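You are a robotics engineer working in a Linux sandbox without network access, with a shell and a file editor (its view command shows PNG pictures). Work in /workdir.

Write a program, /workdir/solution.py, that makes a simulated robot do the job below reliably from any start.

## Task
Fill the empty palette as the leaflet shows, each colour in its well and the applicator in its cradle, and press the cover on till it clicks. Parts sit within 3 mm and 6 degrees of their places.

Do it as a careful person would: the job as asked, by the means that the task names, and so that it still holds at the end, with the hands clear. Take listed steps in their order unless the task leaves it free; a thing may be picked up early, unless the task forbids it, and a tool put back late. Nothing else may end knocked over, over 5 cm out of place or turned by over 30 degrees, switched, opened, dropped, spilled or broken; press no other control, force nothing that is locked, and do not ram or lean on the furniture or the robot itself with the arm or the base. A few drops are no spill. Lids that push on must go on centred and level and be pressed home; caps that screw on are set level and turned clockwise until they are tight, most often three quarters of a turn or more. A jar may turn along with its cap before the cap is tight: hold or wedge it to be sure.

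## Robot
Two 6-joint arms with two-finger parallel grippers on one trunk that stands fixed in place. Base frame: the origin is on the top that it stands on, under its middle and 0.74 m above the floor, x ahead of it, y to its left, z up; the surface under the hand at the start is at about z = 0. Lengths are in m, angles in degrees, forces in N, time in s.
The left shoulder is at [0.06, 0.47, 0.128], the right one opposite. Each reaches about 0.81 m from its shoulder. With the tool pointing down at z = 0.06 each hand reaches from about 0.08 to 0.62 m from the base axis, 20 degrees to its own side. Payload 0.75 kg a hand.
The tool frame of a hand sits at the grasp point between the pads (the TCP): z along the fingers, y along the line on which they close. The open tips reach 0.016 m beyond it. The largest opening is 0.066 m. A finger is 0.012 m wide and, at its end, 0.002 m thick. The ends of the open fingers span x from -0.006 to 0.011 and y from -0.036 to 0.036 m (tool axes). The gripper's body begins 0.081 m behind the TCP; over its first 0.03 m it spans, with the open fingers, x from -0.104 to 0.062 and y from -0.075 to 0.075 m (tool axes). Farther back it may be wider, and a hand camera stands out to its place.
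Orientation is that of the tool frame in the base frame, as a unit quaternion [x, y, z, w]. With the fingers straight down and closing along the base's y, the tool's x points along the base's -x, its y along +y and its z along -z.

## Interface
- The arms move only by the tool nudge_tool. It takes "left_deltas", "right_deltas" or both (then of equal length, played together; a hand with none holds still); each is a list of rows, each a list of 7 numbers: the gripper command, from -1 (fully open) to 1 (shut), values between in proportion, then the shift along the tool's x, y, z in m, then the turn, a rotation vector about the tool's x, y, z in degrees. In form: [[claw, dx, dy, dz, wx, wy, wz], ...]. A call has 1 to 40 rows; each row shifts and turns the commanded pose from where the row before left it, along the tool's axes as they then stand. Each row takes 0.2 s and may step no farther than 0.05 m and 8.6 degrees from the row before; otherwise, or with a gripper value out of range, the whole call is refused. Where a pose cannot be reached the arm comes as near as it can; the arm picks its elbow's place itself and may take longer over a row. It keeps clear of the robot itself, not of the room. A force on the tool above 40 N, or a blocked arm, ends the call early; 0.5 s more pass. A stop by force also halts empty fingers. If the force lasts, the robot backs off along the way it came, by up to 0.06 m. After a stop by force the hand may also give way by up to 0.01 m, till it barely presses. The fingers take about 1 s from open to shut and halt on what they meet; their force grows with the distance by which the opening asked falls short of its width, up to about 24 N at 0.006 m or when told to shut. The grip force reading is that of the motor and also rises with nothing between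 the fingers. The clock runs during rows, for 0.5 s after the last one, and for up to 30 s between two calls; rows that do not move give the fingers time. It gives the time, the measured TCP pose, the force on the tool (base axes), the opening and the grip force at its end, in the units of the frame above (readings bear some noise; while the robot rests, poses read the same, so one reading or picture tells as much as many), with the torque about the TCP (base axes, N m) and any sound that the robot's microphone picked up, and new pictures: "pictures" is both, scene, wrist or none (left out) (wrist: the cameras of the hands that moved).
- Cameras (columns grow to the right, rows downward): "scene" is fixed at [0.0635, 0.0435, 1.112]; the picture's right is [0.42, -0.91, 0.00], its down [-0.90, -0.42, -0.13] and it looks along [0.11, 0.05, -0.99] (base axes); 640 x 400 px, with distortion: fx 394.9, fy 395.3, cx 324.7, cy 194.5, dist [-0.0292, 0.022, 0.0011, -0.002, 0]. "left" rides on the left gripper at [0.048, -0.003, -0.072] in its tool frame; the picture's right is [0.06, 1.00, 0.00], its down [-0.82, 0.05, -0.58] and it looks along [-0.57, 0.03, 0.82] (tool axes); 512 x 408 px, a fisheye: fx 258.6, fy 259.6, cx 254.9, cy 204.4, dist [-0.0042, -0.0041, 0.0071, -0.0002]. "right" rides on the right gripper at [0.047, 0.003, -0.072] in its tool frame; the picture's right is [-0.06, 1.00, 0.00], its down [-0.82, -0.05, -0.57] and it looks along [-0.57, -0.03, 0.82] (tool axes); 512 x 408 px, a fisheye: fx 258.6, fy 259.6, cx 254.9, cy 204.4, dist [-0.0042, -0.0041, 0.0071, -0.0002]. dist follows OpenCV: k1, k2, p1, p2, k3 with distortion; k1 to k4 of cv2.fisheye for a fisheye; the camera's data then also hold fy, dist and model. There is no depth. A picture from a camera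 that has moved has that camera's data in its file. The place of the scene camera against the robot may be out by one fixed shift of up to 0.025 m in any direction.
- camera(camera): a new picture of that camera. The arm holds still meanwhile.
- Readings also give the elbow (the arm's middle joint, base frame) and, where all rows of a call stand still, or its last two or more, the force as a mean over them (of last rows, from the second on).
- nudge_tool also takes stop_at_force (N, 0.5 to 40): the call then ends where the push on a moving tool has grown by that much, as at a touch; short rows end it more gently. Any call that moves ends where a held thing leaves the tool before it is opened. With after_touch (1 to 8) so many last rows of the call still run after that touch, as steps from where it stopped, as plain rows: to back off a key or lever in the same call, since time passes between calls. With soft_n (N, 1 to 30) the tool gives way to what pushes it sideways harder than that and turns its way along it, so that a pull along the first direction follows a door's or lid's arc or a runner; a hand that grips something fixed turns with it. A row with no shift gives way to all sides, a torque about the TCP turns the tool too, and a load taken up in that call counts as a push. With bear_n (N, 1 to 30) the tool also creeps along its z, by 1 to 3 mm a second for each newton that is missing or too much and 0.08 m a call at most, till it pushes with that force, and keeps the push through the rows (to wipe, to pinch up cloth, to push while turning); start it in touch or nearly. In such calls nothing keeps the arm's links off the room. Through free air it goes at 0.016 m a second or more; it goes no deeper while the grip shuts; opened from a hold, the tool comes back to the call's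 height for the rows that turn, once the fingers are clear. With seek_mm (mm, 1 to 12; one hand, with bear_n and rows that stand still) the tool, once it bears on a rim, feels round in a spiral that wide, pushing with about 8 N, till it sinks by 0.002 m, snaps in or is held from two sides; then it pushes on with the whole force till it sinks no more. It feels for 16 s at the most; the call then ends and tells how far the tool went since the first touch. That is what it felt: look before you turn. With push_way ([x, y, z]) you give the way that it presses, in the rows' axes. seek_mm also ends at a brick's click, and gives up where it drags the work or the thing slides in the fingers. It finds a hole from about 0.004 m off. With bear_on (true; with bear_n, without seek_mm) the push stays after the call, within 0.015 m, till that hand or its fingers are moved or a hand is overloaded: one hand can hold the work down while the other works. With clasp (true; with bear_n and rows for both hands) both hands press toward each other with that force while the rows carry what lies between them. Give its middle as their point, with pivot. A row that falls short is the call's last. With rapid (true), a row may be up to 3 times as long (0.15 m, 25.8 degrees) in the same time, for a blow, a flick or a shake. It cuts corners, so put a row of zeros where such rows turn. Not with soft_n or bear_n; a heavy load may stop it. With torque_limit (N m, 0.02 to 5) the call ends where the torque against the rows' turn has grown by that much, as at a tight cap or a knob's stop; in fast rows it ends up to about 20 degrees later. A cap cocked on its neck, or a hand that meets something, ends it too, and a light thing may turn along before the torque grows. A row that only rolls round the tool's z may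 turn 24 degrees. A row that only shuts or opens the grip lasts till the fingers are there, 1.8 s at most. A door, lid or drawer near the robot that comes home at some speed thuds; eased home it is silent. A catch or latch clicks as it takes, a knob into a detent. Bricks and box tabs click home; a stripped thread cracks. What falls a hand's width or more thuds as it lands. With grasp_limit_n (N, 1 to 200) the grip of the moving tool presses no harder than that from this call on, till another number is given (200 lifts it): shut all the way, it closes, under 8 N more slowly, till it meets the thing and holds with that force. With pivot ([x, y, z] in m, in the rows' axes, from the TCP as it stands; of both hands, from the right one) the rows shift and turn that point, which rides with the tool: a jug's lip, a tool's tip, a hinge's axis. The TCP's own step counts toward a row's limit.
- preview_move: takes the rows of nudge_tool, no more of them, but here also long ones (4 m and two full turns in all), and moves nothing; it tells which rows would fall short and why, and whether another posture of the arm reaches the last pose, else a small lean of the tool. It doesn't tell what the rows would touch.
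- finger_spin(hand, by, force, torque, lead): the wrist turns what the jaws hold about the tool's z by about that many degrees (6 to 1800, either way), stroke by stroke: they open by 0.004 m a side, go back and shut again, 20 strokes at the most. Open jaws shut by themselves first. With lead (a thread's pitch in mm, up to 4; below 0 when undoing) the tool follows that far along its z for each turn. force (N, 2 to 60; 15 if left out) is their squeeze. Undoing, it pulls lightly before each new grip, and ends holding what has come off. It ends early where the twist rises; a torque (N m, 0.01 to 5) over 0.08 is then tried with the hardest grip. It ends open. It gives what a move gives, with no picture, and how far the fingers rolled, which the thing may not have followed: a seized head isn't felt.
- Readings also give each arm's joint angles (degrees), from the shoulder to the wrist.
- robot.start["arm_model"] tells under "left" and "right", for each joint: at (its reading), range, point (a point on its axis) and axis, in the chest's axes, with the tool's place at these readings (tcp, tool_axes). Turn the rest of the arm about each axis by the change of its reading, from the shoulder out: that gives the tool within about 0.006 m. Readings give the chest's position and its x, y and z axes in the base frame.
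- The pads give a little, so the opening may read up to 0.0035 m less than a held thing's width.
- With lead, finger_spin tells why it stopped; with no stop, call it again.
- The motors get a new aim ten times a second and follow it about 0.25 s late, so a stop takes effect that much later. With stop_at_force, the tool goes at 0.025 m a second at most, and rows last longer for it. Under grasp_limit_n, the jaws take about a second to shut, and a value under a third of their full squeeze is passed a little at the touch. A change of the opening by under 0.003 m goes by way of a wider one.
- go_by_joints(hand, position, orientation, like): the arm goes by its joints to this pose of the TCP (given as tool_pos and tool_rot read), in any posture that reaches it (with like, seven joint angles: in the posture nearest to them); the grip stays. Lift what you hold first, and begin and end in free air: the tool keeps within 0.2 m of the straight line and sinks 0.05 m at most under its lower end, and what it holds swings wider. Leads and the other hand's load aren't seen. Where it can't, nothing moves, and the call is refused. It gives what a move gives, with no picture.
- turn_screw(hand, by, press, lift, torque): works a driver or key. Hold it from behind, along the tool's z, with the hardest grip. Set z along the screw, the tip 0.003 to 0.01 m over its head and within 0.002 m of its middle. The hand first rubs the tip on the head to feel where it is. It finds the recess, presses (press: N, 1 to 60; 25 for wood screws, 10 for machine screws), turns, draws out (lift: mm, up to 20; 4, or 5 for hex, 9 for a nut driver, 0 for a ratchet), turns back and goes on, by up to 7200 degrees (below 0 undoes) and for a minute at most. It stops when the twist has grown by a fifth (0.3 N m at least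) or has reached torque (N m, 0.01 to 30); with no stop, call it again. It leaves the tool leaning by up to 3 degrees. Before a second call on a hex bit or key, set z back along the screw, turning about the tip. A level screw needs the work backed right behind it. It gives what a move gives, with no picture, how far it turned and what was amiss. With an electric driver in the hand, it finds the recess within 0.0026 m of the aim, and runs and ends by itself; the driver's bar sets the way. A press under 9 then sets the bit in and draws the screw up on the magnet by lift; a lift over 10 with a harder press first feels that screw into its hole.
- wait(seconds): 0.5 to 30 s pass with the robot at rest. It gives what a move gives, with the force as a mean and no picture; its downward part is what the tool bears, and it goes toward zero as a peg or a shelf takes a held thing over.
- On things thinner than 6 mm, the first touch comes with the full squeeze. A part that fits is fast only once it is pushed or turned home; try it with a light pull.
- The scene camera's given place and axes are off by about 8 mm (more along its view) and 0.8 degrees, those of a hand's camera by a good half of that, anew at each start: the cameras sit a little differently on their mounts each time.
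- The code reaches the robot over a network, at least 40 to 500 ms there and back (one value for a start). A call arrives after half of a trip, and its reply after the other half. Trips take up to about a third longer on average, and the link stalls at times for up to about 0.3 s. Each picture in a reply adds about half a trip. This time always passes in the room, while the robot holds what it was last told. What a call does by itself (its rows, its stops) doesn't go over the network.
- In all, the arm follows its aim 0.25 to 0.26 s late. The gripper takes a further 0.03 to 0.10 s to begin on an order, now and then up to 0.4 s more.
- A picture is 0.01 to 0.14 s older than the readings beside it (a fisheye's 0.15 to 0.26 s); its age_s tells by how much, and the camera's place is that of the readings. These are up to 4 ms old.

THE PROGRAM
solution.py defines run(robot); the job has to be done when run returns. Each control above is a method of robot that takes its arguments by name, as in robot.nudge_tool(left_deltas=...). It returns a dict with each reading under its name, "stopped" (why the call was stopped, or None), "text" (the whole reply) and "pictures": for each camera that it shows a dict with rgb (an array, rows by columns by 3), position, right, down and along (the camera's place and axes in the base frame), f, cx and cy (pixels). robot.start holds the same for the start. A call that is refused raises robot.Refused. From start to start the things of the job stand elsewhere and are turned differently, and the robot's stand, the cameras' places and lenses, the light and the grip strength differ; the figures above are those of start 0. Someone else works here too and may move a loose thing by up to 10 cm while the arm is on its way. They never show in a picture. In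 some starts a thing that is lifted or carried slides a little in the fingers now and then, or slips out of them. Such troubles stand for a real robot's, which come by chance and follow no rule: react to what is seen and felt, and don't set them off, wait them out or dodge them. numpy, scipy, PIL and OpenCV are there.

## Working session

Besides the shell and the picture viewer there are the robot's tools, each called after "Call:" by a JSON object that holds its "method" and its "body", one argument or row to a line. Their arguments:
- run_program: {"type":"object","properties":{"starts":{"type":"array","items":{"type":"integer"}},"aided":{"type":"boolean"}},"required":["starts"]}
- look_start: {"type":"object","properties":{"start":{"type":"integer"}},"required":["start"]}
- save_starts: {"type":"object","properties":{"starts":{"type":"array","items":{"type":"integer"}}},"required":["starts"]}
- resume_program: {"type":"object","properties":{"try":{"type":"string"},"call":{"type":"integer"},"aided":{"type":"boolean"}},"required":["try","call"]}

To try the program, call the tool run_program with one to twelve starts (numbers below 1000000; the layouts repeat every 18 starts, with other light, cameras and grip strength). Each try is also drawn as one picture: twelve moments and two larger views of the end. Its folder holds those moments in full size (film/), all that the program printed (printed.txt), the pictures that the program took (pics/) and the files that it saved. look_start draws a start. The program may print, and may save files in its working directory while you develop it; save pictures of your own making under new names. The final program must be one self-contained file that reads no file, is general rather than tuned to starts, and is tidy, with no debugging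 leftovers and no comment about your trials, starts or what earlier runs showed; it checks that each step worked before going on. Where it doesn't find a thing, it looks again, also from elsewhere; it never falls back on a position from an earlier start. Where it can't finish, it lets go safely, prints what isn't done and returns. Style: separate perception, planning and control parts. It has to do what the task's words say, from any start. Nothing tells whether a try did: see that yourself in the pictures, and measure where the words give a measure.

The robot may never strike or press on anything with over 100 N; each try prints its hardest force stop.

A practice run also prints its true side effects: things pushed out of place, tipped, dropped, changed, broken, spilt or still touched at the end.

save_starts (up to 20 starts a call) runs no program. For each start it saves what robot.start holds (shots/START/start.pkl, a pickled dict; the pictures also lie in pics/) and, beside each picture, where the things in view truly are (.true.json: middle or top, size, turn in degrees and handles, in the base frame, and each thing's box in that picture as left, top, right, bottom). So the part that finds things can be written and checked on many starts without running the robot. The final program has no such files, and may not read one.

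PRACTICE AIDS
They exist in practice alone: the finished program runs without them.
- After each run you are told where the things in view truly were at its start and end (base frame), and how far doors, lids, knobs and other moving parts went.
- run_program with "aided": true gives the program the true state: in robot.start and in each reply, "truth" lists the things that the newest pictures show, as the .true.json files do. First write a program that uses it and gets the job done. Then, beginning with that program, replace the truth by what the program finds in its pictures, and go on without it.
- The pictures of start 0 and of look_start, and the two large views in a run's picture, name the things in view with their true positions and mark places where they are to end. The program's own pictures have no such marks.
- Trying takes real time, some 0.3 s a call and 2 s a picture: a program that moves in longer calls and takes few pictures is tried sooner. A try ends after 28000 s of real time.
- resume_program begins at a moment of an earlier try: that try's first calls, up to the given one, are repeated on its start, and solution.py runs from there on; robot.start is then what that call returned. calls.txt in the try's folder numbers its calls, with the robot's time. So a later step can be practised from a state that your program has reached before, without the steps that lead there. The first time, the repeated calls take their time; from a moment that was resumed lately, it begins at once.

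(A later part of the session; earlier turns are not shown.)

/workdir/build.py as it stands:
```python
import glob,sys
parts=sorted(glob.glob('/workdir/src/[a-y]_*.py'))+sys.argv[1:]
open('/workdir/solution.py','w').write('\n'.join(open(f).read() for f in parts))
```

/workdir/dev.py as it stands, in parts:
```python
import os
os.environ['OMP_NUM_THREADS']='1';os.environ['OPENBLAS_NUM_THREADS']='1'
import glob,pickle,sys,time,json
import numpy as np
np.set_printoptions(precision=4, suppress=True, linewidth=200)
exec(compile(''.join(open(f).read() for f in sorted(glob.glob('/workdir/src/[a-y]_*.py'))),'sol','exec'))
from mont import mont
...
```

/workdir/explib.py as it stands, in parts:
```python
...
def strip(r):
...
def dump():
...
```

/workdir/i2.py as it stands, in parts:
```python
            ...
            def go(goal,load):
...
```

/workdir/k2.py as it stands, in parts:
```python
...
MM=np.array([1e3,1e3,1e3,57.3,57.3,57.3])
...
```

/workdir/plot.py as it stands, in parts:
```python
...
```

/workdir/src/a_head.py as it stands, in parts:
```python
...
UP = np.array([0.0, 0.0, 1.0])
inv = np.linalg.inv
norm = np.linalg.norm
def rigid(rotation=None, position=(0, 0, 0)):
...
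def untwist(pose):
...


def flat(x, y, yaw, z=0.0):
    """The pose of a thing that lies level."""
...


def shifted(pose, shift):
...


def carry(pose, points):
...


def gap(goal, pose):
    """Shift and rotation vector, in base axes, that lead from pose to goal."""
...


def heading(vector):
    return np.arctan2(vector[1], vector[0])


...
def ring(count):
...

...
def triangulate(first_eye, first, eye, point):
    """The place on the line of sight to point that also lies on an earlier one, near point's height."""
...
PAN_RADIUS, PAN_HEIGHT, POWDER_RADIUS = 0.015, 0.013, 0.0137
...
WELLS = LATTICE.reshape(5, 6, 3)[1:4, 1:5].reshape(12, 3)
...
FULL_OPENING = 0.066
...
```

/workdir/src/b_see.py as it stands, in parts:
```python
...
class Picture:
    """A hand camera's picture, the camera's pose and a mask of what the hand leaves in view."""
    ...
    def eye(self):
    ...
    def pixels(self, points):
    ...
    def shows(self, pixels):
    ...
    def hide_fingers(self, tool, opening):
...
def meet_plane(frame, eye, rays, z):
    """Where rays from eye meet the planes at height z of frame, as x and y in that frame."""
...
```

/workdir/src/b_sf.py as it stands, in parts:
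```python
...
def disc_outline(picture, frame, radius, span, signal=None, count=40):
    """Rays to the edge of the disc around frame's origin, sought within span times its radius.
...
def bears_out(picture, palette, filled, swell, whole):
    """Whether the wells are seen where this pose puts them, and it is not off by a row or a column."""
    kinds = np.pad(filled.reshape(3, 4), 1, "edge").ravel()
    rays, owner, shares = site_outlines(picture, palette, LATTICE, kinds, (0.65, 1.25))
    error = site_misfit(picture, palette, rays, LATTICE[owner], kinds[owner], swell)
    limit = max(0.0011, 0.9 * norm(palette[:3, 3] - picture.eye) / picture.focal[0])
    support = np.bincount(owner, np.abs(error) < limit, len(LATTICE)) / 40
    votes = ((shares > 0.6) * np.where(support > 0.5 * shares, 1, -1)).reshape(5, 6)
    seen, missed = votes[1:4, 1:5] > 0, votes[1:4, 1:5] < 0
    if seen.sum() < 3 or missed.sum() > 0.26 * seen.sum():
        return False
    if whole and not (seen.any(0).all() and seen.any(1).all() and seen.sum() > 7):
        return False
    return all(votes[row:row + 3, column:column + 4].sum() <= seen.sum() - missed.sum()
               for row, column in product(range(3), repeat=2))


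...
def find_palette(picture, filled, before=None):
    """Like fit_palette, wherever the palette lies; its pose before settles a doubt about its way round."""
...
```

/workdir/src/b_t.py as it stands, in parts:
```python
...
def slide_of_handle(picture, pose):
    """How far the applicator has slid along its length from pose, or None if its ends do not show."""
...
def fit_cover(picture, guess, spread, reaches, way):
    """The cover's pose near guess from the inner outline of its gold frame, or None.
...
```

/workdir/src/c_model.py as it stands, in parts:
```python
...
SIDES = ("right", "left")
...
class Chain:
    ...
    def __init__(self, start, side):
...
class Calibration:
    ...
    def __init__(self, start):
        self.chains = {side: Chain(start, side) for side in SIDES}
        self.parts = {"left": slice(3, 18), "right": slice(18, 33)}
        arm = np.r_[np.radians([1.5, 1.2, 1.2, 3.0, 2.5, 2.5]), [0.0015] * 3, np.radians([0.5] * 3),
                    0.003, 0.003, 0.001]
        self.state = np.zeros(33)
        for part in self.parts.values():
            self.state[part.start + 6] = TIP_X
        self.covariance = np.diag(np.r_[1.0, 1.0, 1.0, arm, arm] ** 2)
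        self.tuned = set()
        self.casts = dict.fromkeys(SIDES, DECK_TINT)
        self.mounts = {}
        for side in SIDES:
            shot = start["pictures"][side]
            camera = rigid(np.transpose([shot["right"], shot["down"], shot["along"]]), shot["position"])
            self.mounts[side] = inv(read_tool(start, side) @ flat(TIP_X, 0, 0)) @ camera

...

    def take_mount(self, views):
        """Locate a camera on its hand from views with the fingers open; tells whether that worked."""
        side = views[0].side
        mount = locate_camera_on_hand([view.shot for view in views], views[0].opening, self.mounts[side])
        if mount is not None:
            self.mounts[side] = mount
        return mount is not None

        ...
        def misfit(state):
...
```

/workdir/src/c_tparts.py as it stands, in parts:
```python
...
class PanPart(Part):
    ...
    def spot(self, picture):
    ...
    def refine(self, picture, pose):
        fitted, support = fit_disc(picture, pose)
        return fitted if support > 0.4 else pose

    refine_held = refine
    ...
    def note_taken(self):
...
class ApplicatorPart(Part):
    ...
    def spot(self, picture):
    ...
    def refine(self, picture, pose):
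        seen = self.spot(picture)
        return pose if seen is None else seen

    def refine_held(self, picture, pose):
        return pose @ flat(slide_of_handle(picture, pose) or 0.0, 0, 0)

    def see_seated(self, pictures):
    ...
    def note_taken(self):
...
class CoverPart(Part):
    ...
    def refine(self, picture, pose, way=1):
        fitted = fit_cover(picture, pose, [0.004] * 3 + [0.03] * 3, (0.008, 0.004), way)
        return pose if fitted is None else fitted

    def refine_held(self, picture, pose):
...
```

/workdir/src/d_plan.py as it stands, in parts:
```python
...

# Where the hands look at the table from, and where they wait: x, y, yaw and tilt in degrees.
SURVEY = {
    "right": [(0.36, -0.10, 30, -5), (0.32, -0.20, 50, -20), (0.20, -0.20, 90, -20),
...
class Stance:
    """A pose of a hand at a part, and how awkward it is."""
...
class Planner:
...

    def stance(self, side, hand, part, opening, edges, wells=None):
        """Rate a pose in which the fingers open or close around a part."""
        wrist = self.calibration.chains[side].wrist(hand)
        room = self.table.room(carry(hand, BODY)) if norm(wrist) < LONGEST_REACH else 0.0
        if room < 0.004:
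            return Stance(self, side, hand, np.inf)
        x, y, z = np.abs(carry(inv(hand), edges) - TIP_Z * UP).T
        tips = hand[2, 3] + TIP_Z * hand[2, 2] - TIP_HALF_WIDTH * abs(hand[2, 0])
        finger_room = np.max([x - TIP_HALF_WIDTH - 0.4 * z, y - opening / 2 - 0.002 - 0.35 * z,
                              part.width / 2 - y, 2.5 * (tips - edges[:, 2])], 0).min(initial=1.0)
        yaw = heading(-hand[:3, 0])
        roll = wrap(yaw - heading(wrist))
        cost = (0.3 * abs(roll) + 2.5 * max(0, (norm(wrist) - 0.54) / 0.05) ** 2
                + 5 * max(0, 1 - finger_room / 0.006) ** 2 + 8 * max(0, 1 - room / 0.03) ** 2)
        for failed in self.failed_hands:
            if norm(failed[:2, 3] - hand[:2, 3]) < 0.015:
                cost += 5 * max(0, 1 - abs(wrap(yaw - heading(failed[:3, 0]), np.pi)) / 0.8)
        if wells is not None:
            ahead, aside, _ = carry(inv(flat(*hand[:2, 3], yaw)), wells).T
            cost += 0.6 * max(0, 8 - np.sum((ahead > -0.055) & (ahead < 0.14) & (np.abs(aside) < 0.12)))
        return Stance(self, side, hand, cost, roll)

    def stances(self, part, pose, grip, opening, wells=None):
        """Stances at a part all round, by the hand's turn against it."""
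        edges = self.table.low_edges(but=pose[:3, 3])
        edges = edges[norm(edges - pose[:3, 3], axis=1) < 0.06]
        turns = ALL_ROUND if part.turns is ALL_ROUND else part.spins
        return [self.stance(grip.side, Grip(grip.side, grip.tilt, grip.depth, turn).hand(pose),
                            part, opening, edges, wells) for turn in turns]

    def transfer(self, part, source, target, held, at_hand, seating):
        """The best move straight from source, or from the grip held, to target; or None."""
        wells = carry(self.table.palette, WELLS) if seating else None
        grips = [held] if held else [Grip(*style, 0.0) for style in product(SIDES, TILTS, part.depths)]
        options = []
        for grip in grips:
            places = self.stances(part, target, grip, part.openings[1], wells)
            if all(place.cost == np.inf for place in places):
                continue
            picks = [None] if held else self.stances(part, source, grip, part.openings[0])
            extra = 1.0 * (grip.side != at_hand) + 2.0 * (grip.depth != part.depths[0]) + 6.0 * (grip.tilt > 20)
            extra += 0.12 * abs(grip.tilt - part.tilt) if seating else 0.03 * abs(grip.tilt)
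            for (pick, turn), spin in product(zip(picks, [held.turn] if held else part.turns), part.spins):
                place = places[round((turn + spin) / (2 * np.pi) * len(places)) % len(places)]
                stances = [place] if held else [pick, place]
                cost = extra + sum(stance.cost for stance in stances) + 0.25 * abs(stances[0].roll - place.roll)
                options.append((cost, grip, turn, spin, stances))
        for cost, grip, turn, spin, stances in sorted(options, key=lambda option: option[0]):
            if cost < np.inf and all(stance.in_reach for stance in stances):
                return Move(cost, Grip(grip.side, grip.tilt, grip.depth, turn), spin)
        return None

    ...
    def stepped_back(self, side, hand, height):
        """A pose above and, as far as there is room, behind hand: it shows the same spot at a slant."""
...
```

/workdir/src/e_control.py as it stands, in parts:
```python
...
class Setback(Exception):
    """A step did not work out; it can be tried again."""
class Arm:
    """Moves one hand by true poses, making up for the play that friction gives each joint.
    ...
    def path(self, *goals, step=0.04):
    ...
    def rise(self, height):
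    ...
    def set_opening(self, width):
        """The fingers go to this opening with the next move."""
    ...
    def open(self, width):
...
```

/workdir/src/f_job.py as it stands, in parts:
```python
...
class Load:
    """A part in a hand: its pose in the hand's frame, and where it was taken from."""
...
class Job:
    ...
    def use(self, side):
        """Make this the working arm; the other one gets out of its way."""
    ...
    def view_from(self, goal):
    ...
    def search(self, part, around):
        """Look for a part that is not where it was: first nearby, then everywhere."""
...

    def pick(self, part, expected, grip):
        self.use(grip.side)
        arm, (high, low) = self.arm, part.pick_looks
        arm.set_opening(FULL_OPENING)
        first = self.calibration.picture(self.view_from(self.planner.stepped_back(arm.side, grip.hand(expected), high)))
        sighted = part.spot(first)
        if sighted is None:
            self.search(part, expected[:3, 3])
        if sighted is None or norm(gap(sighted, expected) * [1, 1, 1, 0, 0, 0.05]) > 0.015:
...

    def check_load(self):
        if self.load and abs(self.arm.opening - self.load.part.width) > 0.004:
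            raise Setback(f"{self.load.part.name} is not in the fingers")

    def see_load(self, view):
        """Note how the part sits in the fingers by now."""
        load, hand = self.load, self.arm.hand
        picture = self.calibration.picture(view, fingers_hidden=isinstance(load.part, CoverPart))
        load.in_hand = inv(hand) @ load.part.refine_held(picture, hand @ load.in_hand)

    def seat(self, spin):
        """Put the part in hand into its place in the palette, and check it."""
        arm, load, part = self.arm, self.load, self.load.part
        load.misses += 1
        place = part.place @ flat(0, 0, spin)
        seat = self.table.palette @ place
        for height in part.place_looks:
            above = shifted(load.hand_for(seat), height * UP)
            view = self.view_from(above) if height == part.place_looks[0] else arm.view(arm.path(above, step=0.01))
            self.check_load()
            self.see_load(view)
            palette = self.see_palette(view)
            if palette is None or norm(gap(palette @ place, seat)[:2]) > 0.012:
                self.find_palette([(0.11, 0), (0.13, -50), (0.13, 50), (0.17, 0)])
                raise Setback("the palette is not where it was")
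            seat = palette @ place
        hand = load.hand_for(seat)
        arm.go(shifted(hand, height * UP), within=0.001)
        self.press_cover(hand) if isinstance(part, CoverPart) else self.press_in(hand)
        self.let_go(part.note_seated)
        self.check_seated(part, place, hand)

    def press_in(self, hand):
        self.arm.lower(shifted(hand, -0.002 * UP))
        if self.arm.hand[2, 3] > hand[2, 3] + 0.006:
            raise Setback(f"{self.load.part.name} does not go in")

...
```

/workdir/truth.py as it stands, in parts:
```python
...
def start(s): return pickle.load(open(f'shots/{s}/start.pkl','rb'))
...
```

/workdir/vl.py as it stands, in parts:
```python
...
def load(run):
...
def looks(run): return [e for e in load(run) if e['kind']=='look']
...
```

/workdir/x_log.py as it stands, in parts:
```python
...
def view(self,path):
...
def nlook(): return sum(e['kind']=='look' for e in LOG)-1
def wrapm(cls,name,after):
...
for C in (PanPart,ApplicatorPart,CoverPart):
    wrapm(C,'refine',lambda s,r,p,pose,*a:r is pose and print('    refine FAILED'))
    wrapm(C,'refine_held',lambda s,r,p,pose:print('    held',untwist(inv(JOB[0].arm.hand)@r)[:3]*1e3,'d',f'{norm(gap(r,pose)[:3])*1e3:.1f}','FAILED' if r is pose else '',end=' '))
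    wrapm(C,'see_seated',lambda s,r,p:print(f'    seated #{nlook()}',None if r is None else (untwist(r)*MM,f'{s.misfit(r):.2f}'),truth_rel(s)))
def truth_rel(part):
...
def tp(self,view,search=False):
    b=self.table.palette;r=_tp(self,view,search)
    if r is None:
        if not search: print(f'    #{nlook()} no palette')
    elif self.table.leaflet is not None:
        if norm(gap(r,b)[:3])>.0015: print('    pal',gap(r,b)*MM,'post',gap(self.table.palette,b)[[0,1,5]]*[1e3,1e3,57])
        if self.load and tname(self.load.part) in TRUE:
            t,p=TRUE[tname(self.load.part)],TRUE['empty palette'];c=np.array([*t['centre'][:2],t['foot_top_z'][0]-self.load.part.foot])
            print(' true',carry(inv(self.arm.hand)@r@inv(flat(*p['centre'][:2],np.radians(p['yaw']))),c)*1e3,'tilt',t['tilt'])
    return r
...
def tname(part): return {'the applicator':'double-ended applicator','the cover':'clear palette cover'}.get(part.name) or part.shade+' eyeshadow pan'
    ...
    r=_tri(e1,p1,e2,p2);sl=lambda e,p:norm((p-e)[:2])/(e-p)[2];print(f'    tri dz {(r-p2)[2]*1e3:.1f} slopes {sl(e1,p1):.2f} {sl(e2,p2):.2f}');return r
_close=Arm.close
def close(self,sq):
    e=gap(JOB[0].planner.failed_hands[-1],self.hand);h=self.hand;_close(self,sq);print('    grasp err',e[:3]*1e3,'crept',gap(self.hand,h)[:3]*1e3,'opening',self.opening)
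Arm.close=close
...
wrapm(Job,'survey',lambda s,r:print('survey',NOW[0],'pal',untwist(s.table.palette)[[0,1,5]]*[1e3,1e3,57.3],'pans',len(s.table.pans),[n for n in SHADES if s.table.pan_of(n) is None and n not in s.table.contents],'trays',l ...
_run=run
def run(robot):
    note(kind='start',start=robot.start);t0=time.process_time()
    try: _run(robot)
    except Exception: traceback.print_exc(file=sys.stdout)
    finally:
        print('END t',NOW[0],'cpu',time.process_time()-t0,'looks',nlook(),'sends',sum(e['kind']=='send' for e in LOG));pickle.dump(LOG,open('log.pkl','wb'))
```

View /workdir/v/a.png

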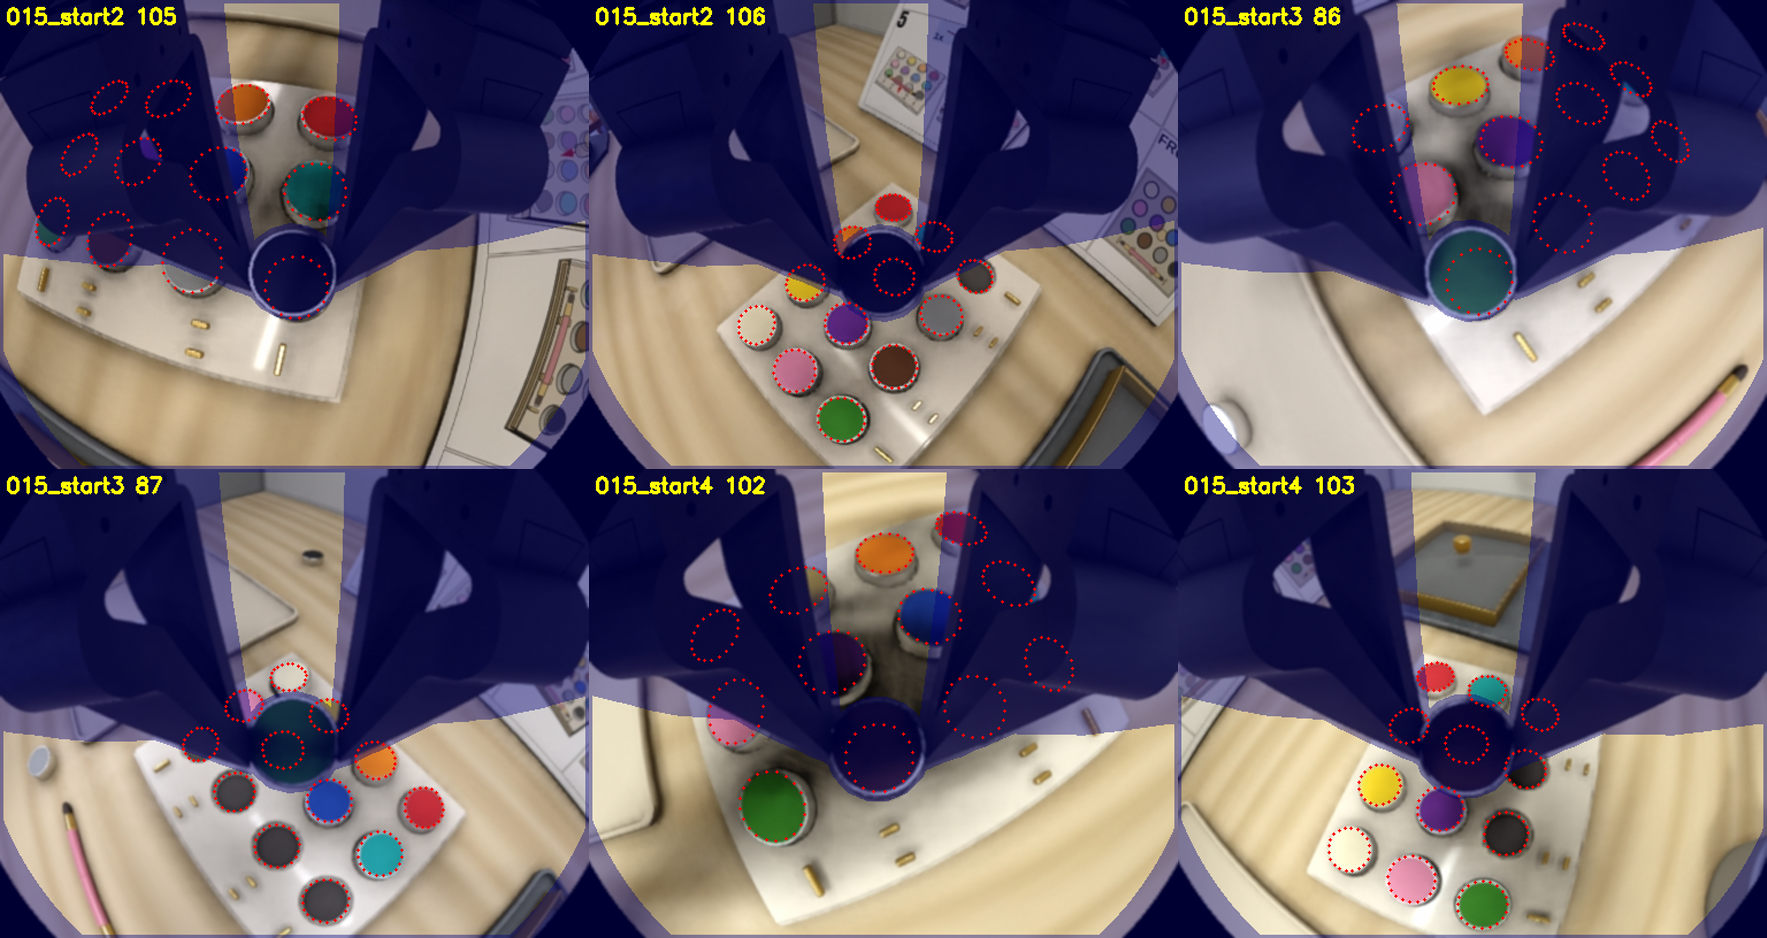

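```bash
cd /workdir && ls -la runs/015_start*/; awk '$2>585 && $2<640' runs/015_start3/calls.txt
```

```text
runs/015_start2/:
total 39172
drwxr-xr-x  2 agent agent     4096 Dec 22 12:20 .
drwxr-xr-x 32 agent agent     4096 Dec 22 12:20 ..
-rw-r--r--  1 agent agent     7569 Jan  1  1970 calls.txt
-rw-r--r--  1 agent agent  1511423 Jan  1  1970 film.png
-rw-r--r--  1 agent agent 38471975 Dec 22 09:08 log.pkl
-rw-r--r--  1 agent agent    11304 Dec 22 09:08 printed.txt
-rw-r--r--  1 agent agent    97961 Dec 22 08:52 solution.py

runs/015_start3/:
total 1620
drwxr-xr-x  2 agent agent    4096 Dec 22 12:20 .
drwxr-xr-x 32 agent agent    4096 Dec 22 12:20 ..
-rw-r--r--  1 agent agent    8137 Jan  1  1970 calls.txt
-rw-r--r--  1 agent agent 1529262 Jan  1  1970 film.png
-rw-r--r--  1 agent agent    8824 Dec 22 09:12 printed.txt
-rw-r--r--  1 agent agent   97961 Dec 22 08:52 solution.py

runs/015_start4/:
total 39096
drwxr-xr-x  2 agent agent     4096 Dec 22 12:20 .
drwxr-xr-x 32 agent agent     4096 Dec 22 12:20 ..
-rw-r--r--  1 agent agent     6784 Jan  1  1970 calls.txt
-rw-r--r--  1 agent agent  1469774 Jan  1  1970 film.png
-rw-r--r--  1 agent agent 38432914 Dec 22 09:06 log.pkl
-rw-r--r--  1 agent agent    10740 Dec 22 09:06 printed.txt
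-rw-r--r--  1 agent agent    97961 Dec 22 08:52 solution.py
213 585.1 s nudge_tool
214 593.9 s nudge_tool
215 597.2 s nudge_tool
216 599.2 s nudge_tool
217 600.3 s nudge_tool
218 601.1 s nudge_tool
219 602.8 s nudge_tool
220 604.4 s nudge_tool
221 609.9 s nudge_tool
222 614.5 s nudge_tool
223 617.6 s nudge_tool
224 618.5 s nudge_tool
225 620.1 s nudge_tool
226 627.1 s nudge_tool
227 632.0 s nudge_tool
228 636.0 s nudge_tool
```

View /workdir/runs/015_start3/film.png

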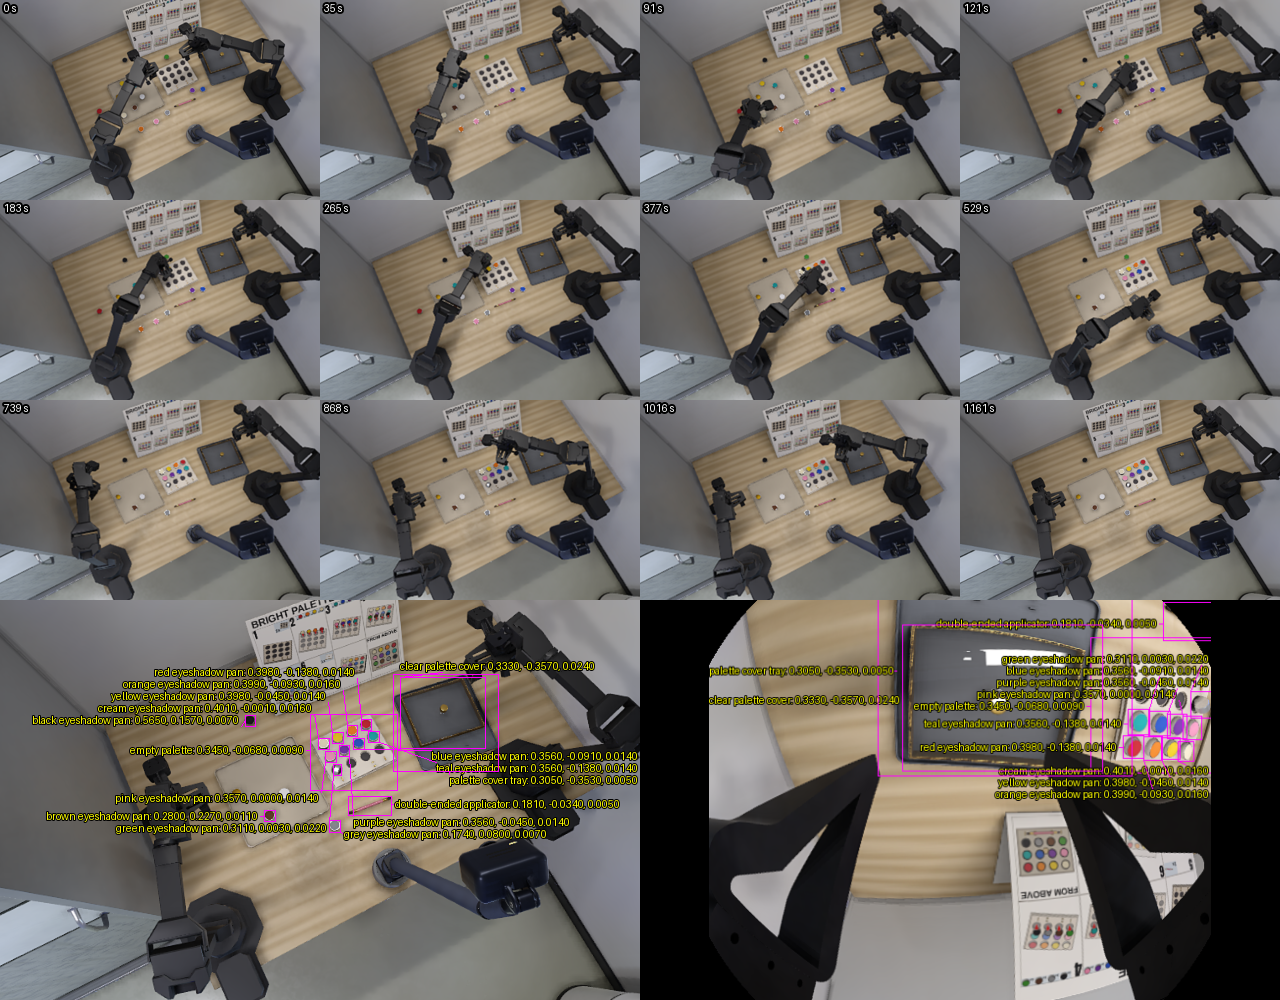

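```bash
cd /workdir && cat > ed.py <<'E'
def sub(f,a,b,n=1):
    f=f if '/' in f or f.startswith('x_') else 'src/'+f
    s=open(f).read();assert s.count(a)>=1,(f,a);open(f,'w').write(s.replace(a,b) if n==0 else s.replace(a,b,n))
def between(f,a,b,new):
    f=f if '/' in f or f.startswith('x_') else 'src/'+f
    s=open(f).read();i=s.index(a);j=s.index(b,i+1) if b else len(s);open(f,'w').write(s[:i]+new+s[j:])
E
python - <<'E'
from ed import *
# visibility
sub('c_model.py','''        self.mounts = {}
        for side in SIDES:
            shot = start["pictures"][side]
''','''        self.mounts, self.first_shots = {}, start["pictures"]
        for side in SIDES:
            shot = self.first_shots[side]
''')
sub('c_model.py','''    def take_mount(self, views):''','''    def field_of_view(self, side, opening):
        """A picture in the hand's own frame, to tell what would show past the fingers."""
        picture = Picture(self.first_shots[side], self.mounts[side])
        picture.hide_fingers(np.eye(4), opening)
        return picture

    def take_mount(self, views):''')
sub('d_plan.py','def stance(self, side, hand, part, opening, edges, wells=None):\n        """Rate a pose in which the fingers open or close around a part."""',
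 'def stance(self, side, hand, part, opening, edges, field):\n        """Rate a pose in which the fingers open or close around a part; wells should show in field."""')
between('d_plan.py','        if wells is not None:','        return Stance(self, side, hand, cost, roll)','''        if field is not None:
            rims = carry(inv(shifted(hand, 0.012 * UP)) @ self.table.palette, WELL_RIMS)
            shares = field.shows(field.pixels(rims)).mean(1)
            cost += 0.25 * max(0, 5 - shares.sum()) ** 2 + 1.5 * max(0, 3 - np.sum(shares > 0.6))
''')
sub('d_plan.py','def stances(self, part, pose, grip, opening, wells=None):','def stances(self, part, pose, grip, opening, field=None):')
sub('d_plan.py','part, opening, edges, wells) for turn in turns]','part, opening, edges, field) for turn in turns]')
sub('d_plan.py','''        wells = carry(self.table.palette, WELLS) if seating else None
''','''        fields = {side: self.calibration.field_of_view(side, part.width) for side in SIDES if seating}
''')
sub('d_plan.py','part.openings[1], wells)','part.openings[1], fields.get(grip.side))')
sub('d_plan.py','''
# Where the hands look''','''WELL_RIMS = WELLS[:, None] + PAN_RADIUS * ring(8) + 0.015 * UP

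# Where the hands look''')
sub('b_sf.py','votes = ((shares > 0.6) *','votes = ((shares > 0.4) *')
# pick
sub('c_tparts.py','''        return fitted if support > 0.4 else pose
''','''        return fitted if support > 0.4 else None
''')
sub('c_tparts.py','''        seen = self.spot(picture)
        return pose if seen is None else seen
''','''        return self.spot(picture)
''')
sub('c_tparts.py','''        return pose @ flat(slide_of_handle(picture, pose) or 0.0, 0, 0)
''','''        slide = slide_of_handle(picture, pose)
        return None if slide is None else pose @ flat(slide, 0, 0)
''')
sub('c_tparts.py','''        fitted = fit_cover(picture, pose, [0.004] * 3 + [0.03] * 3, (0.008, 0.004), way)
        return pose if fitted is None else fitted
''','''        return fit_cover(picture, pose, [0.004] * 3 + [0.03] * 3, (0.008, 0.004), way)
''')
between('f_job.py','    def pick(self','    def check_load(','''    def sight(self, part, expected, grip):
        """Come down over a part, looking twice on the way; gives its pose as this hand will meet it."""
        arm, (high, low) = self.arm, part.pick_looks
        arm.set_opening(FULL_OPENING)
        lookout = self.planner.stepped_back(arm.side, grip.hand(expected), high)
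        first = self.calibration.picture(self.view_from(lookout))
        spotted = part.spot(first)
        if spotted is None:
            self.search(part, expected[:3, 3])
        elif not far_apart(spotted, expected) and (rough := part.refine(first, spotted)) is not None:
            arm.set_opening(part.openings[0])
            above = [shifted(grip.hand(rough), height * UP) for height in ((high + low) / 2, low)]
            second = self.calibration.picture(arm.view(arm.path(*above)))
            pose = part.refine(second, rough)
            if pose is not None and not far_apart(pose, rough):
                return rigid(pose[:3, :3], triangulate(first.eye, rough[:3, 3], second.eye, pose[:3, 3]))
        raise Setback(f"{part.name} is not where it was")

    def pick(self, part, expected, grip):
        self.use(grip.side)
        arm = self.arm
        self.planner.failed_hands.append(grip.hand(expected))
        pose = self.sight(part, expected, grip)
        hand = grip.hand(pose)
        arm.go(hand, within=0.0015, tries=3)
        if norm(gap(hand, arm.hand)[:3]) > 0.004:
            raise Setback(f"the fingers do not get down to {part.name}")
        arm.close(part.squeeze)
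        in_hand = inv(arm.hand) @ pose
        in_hand[1, 3] = 0.0
        self.load = Load(part, grip, in_hand, pose)
        part.note_taken()
        self.check_load()
        arm.rise(0.022)
        self.check_load()
        self.planner.failed_hands.pop()

''')
sub('f_job.py','''        load.in_hand = inv(hand) @ load.part.refine_held(picture, hand @ load.in_hand)
''','''        pose = load.part.refine_held(picture, hand @ load.in_hand)
        if pose is not None:
            load.in_hand = inv(hand) @ pose
''')
sub('f_job.py','''                self.find_palette([(0.11, 0), (0.13, -50), (0.13, 50), (0.17, 0)])
                raise Setback("the palette is not where it was")''','''                self.planner.failed_hands.append(above)
                self.find_palette([(0.11, 0), (0.13, -50), (0.13, 50), (0.17, 0)])
                raise Setback("the palette is not where it was")''')
sub('f_job.py','hand[2, 3] + 0.006:','hand[2, 3] + 0.009:')
sub('a_head.py','''def heading(vector):''','''def far_apart(pose, other):
    """Whether two sightings of a thing differ by more than the cameras' errors explain."""
    return norm(gap(pose, other) * [1, 1, 1, 0, 0, 0.05]) > 0.015


def heading(vector):''')
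sub('x_log.py',"lambda s,r,p,pose,*a:r is pose and","lambda s,r,p,pose,*a:r is None and")
sub('x_log.py',"lambda s,r,p,pose:print('    held',untwist(inv(JOB[0].arm.hand)@r)[:3]*1e3,'d',f'{norm(gap(r,pose)[:3])*1e3:.1f}','FAILED' if r is pose else '',end=' '))",
 "lambda s,r,p,pose:print('    held FAILED') if r is None else print('    held',untwist(inv(JOB[0].arm.hand)@r)[:3]*1e3,'d',f'{norm(gap(r,pose)[:3])*1e3:.1f}',end=' '))")
sub('x_log.py',"e=gap(JOB[0].planner.failed_hands[-1],self.hand)","e=gap(GOAL[0],self.hand)")
sub('x_log.py',"_close=Arm.close","""GOAL=[None]
wrapm(Arm,'go',lambda s,r,g,*a,**k:GOAL.__setitem__(0,g))
def _size(s,r,p,pose):
    if r is not None and sys._getframe(2).f_code.co_name=='sight':
        rays,_=disc_outline(p,r,POWDER_RADIUS,(.78,1.22));rad=np.percentile(norm(meet_plane(r,p.eye,rays,0.),axis=1),[25,50])
        print('    size dz',(p.eye[2]-r[2,3])*(1-POWDER_RADIUS/rad)*1e3,end='')
wrapm(PanPart,'refine',_size)
_close=Arm.close""")
sub('x_log.py',"(untwist(r)*MM,f'{s.misfit(r):.2f}')","f'{untwist(r)*MM} {s.misfit(r):.2f}'")
sub('x_log.py',"if self.load and tname(self.load.part) in TRUE:","if self.load and not search and tname(self.load.part) in TRUE:")
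sub('x_log.py',"        print('END t',NOW[0]","        print('\\n'*40+'SETBACKS',*SETB,sep='\\n  ');print('END t',NOW[0]")
sub('x_log.py',"_run=run","""SETB=[]
def _si(self,m): Exception.__init__(self,m);SETB.append(f'{NOW[0]:.0f}s #{nlook()} {m[:110]}')
Setback.__init__=_si
_run=run""")
sub('x_log.py',"'\\n'*40+","' '*3000+'\\n'+")
E
cat i2.py; python j2.py 015_start4 yellow 129 143 | cut -c1-170; python j3.py 015_start4 134 143 | cut -c1-200; python vl.py 015_start4 "[24,25]" 2 1.2
```

```text
from dev import *
from plot import *
RUNS=[r.split('/')[-1] for r in sorted(glob.glob('runs/01[01]_*'))]
NAMES='cream yellow orange red pink purple blue teal green brown grey black'.split()
D=np.degrees
for r in RUNS[int(sys.argv[1]):int(sys.argv[2])]:
    d=pickle.load(open(f'v/D{r}.pkl','rb'));tb=d['table'];pl=Planner(tb);side='right';t0=time.time();out=[]
    q={s:tb.calibration.joints(s,high_pose(*REST[s])) for s in SIDES}
    for part in [PanPart(tb,w,s) for w,s in enumerate(NAMES)]+[ApplicatorPart(tb),CoverPart(tb)]:
        for k in range(3):
            src=part.pose();m=pl.move(part,src,None,side)
            if m is None: out.append(f'NONE {part.name} {src[:2,3]}');break
            g=m.grip;side=g.side
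            def go(goal,load):
                p=pl.route(side,q[side],goal,load);pts=np.vstack([BODY,FINGERS,*load]);q[side]=p[-1]
                rm=min(tb.room(carry(tb.calibration.hand(side,x),pts)) for x in p)
                lim=tb.calibration.chains[side].limits;mg=min(np.min(np.array(p)-lim[:,0]),np.min(lim[:,1]-np.array(p)))
                return f'{len(p)}'+(f'!room{rm*1e3:.0f}' if rm<.012 else '')+(f'!lim{D(mg):.0f}' if mg<.035 else '')
            a=go(shifted(g.hand(src),part.pick_looks[0]*UP),[]);part.note_taken()
            tg=(tb.palette@part.place if m.spot is None else m.spot)@flat(0,0,m.spin)
            q[side]=tb.calibration.joints(side,shifted(g.hand(src),.022*UP))
            b=go(shifted(g.hand(tg),part.place_looks[0]*UP),[part.outline(inv(g.hand(src))@src)])
            out.append(f"{part.name.split()[1][:4]}:{side[0]} t{g.tilt}{'s' if g.depth!=part.depths[0] else ''} c{m.cost:.1f} {a}/{b}"+('' if m.spot is None else f' >{m.spot[:2,3].round(2)}'))
            if m.spot is None: part.note_seated();break
            part.note_loose(tg)
    print(r,f'{time.time()-t0:.0f}s',' | '.join(out))
129.1 l view<view<check_seated     tip [264.3 -51.8  51.5] op 0.0659 F [-0.6, -1.0, 1.0] [461.  65.   7.] [0.0, 0.013] 0
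135.9 l view<view<pick             tip [489.   73.4  61.8] op 0.0659 F [0.5, -1.6, -0.9] [461.  65.   7.] [0.0, 0.013] 0
137.9 l view<view<pick             tip [461.4  61.6  26.9] op 0.0469 F [0.6, -0.9, 1.0] [461.  65.   7.] [0.0, 0.013] 0
139.8 l go<pick<install            tip [462.5  65.3   5.6] op 0.0469 F [-1.5, 0.7, 1.2] [461.  65.   7.] [0.0, 0.013] 0
140.8 l go<pick<install            tip [465.6  62.8   8.4] op 0.0469 F [-3.0, 4.5, 0.8] [461.  65.   7.] [0.0, 0.013] 0
142.9 l rise<recover<<module>      tip [464.3  61.8  46.8] op 0.0469 F [0.3, 0.2, -1.8] [461.  65.   7.] [0.0, 0.013] 0
135.9 l view<view<pi dcmd [ -19.17   -4.86    7.18  -19.77  -11.58 -155.88] dq [ -18.69   -3.77    7.54  -19.13  -11.46 -155.39] q-cmd [ 0.12  1.59 -0.65  0.05  0.65  0.11] play [ 0.28  0.70  0.62]
137.9 l view<view<pi dcmd [ 3.55  0.56  8.22 -1.34 -6.13  6.22] dq [ 3.12 -0.72  8.24 -1.45 -6.53  5.52] q-cmd [-0.31  0.31 -0.63 -0.06  0.25 -0.58] play [ 0.28  0.70  0.62]
139.8 l go<pick<inst dcmd [-0.63  1.34  1.65 -0.57 -2.77  1.35] dq [-0.30  1.21  1.97 -0.45 -2.77  1.15] q-cmd [ 0.02  0.18 -0.31  0.06  0.24 -0.79] play [ 0.28  0.70  0.62]
140.8 l go<pick<inst dcmd [ 0.65  0.17 -1.49  0.00  0.00  0.31] dq [-0.00  0.21 -0.82 -0.31  0.01  0.32] q-cmd [-0.63  0.21  0.37 -0.25  0.25 -0.79] play [ 0.22  0.70  0.62]
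142.9 l rise<recover dcmd [ 0.00 -3.92 -3.42  0.83  5.81 -2.91] dq [ 0.18 -2.22 -3.47  0.81  5.57 -2.01] q-cmd [-0.46  1.91  0.32 -0.27  0.02  0.11] play [ 0.27  0.70  0.49]
```

View /workdir/v/a.png

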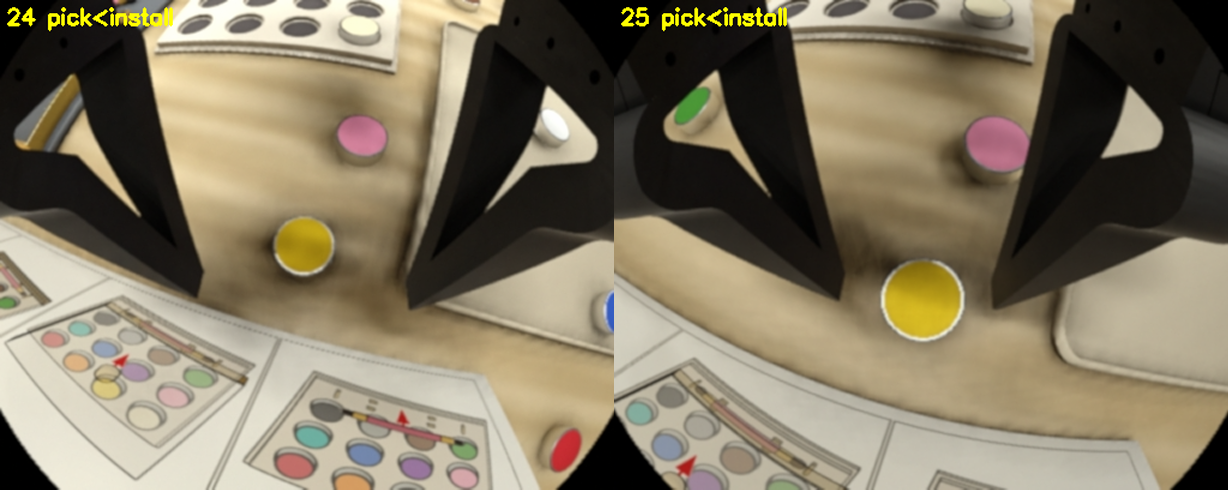

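```bash
cd /workdir && sed -i "s|tb=d\['table'\];|tb=d['table'];tb.calibration.first_shots=pickle.load(open('v/first.pkl','rb'));|" i2.py && python - <<'E'
from vl import *
pickle.dump(load('014')[0]['start']['pictures'],open('v/first.pkl','wb'))
E
(python i2.py 0 7 > v/o1.txt 2>&1 & python i2.py 7 15 > v/o2.txt 2>&1; wait); cat v/o1.txt v/o2.txt | python -c "
import sys,re
for l in sys.stdin:
    p=l.strip().split(' | ');print(p[0][:18],'relays',l.count('>'),[x for x in p if 'NONE' in x or '!' in x or (m:=re.search(r' c([0-9.]+)',x)) and float(m[1])>5.5])
"; python build.py x_log.py
```

```text
Traceback (most re relays 0 []
File "/workdir/i2. relays 1 []
src=part.pose();m= relays 0 []
~~~~~~~^^^^^^^^^^^ relays 0 []
File "sol", line 1 relays 0 []
File "sol", line 1 relays 0 []
File "sol", line 8 relays 0 []
AttributeError: 'C relays 0 []
Traceback (most re relays 0 []
File "/workdir/i2. relays 1 []
src=part.pose();m= relays 0 []
~~~~~~~^^^^^^^^^^^ relays 0 []
File "sol", line 1 relays 0 []
File "sol", line 1 relays 0 []
File "sol", line 8 relays 0 []
AttributeError: 'C relays 0 []
```

```bash
cd /workdir && tail -2 v/o1.txt; sed -i "s|tb=d\['table'\];|tb=d['table'];|; s|first_shots=pickle.load(open('v/first.pkl','rb'));|first_shots=pickle.load(open('v/first.pkl','rb'));|" i2.py; grep -n "first_shots" i2.py | cut -c1-200
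```

```text
  File "sol", line 876, in field_of_view
AttributeError: 'Calibration' object has no attribute 'mounts'. Did you mean: 'joints'?
7:    d=pickle.load(open(f'v/D{r}.pkl','rb'));tb=d['table'];tb.calibration.first_shots=pickle.load(open('v/first.pkl','rb'));pl=Planner(tb);side='right';t0=time.time();out=[]
```

```bash
cd /workdir && python - <<'E'
from vl import *
pickle.dump({e['side']:e['mount'] for e in looks('014')},open('v/mounts.pkl','wb'))
E
sed -i "s|;pl=Planner(tb);|;tb.calibration.mounts=pickle.load(open('v/mounts.pkl','rb'));pl=Planner(tb);|" i2.py
(python i2.py 0 7 > v/o1.txt 2>&1 & python i2.py 7 15 > v/o2.txt 2>&1; wait); cat v/o1.txt v/o2.txt | python -c "
import sys,re
for l in sys.stdin:
    p=l.strip().split(' | ');print(p[0][:18],'relays',l.count('>'),[x for x in p if 'NONE' in x or '!' in x or (m:=re.search(r' c([0-9.]+)',x)) and float(m[1])>5.5])
"; python build.py x_log.py
```

```text
010_start100 16s c relays 3 ['oran:l t-20 c5.7 42/18']
010_start101 14s c relays 2 []
010_start102 35s c relays 3 ['oran:l t0 c7.9 13/16 >[ 0.18 -0.04]', 'oran:r t-20 c6.9 14/20', 'pink:r t-10 c7.9 38/14']
011_start103 14s c relays 3 ['blue:r t-20s c6.1 29/20']
011_start104 12s c relays 2 []
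011_start105 10s c relays 0 []
011_start106 11s c relays 0 ['011_start106 11s crea:l t-20 c6.7 26/34']
011_start107 9s cr relays 0 ['oran:l t-20s c6.0 23/27']
011_start108 10s c relays 0 ['blac:l t-20 c2.1 48!room7/30!room7']
011_start109 11s c relays 3 []
011_start110 21s c relays 2 ['blac:r t-20s c11.1 41/15']
011_start111 15s c relays 3 []
011_start112 12s c relays 0 ['blac:l t-20 c1.7 20!room-3/29!room5']
011_start113 11s c relays 0 []
011_start114 13s c relays 2 []
```

```bash
cd /workdir && python build.py x_log.py && python -c "import ast;ast.parse(open('solution.py').read())"; ls runs | tail -3
```

```text
015_start2
015_start3
015_start4
```

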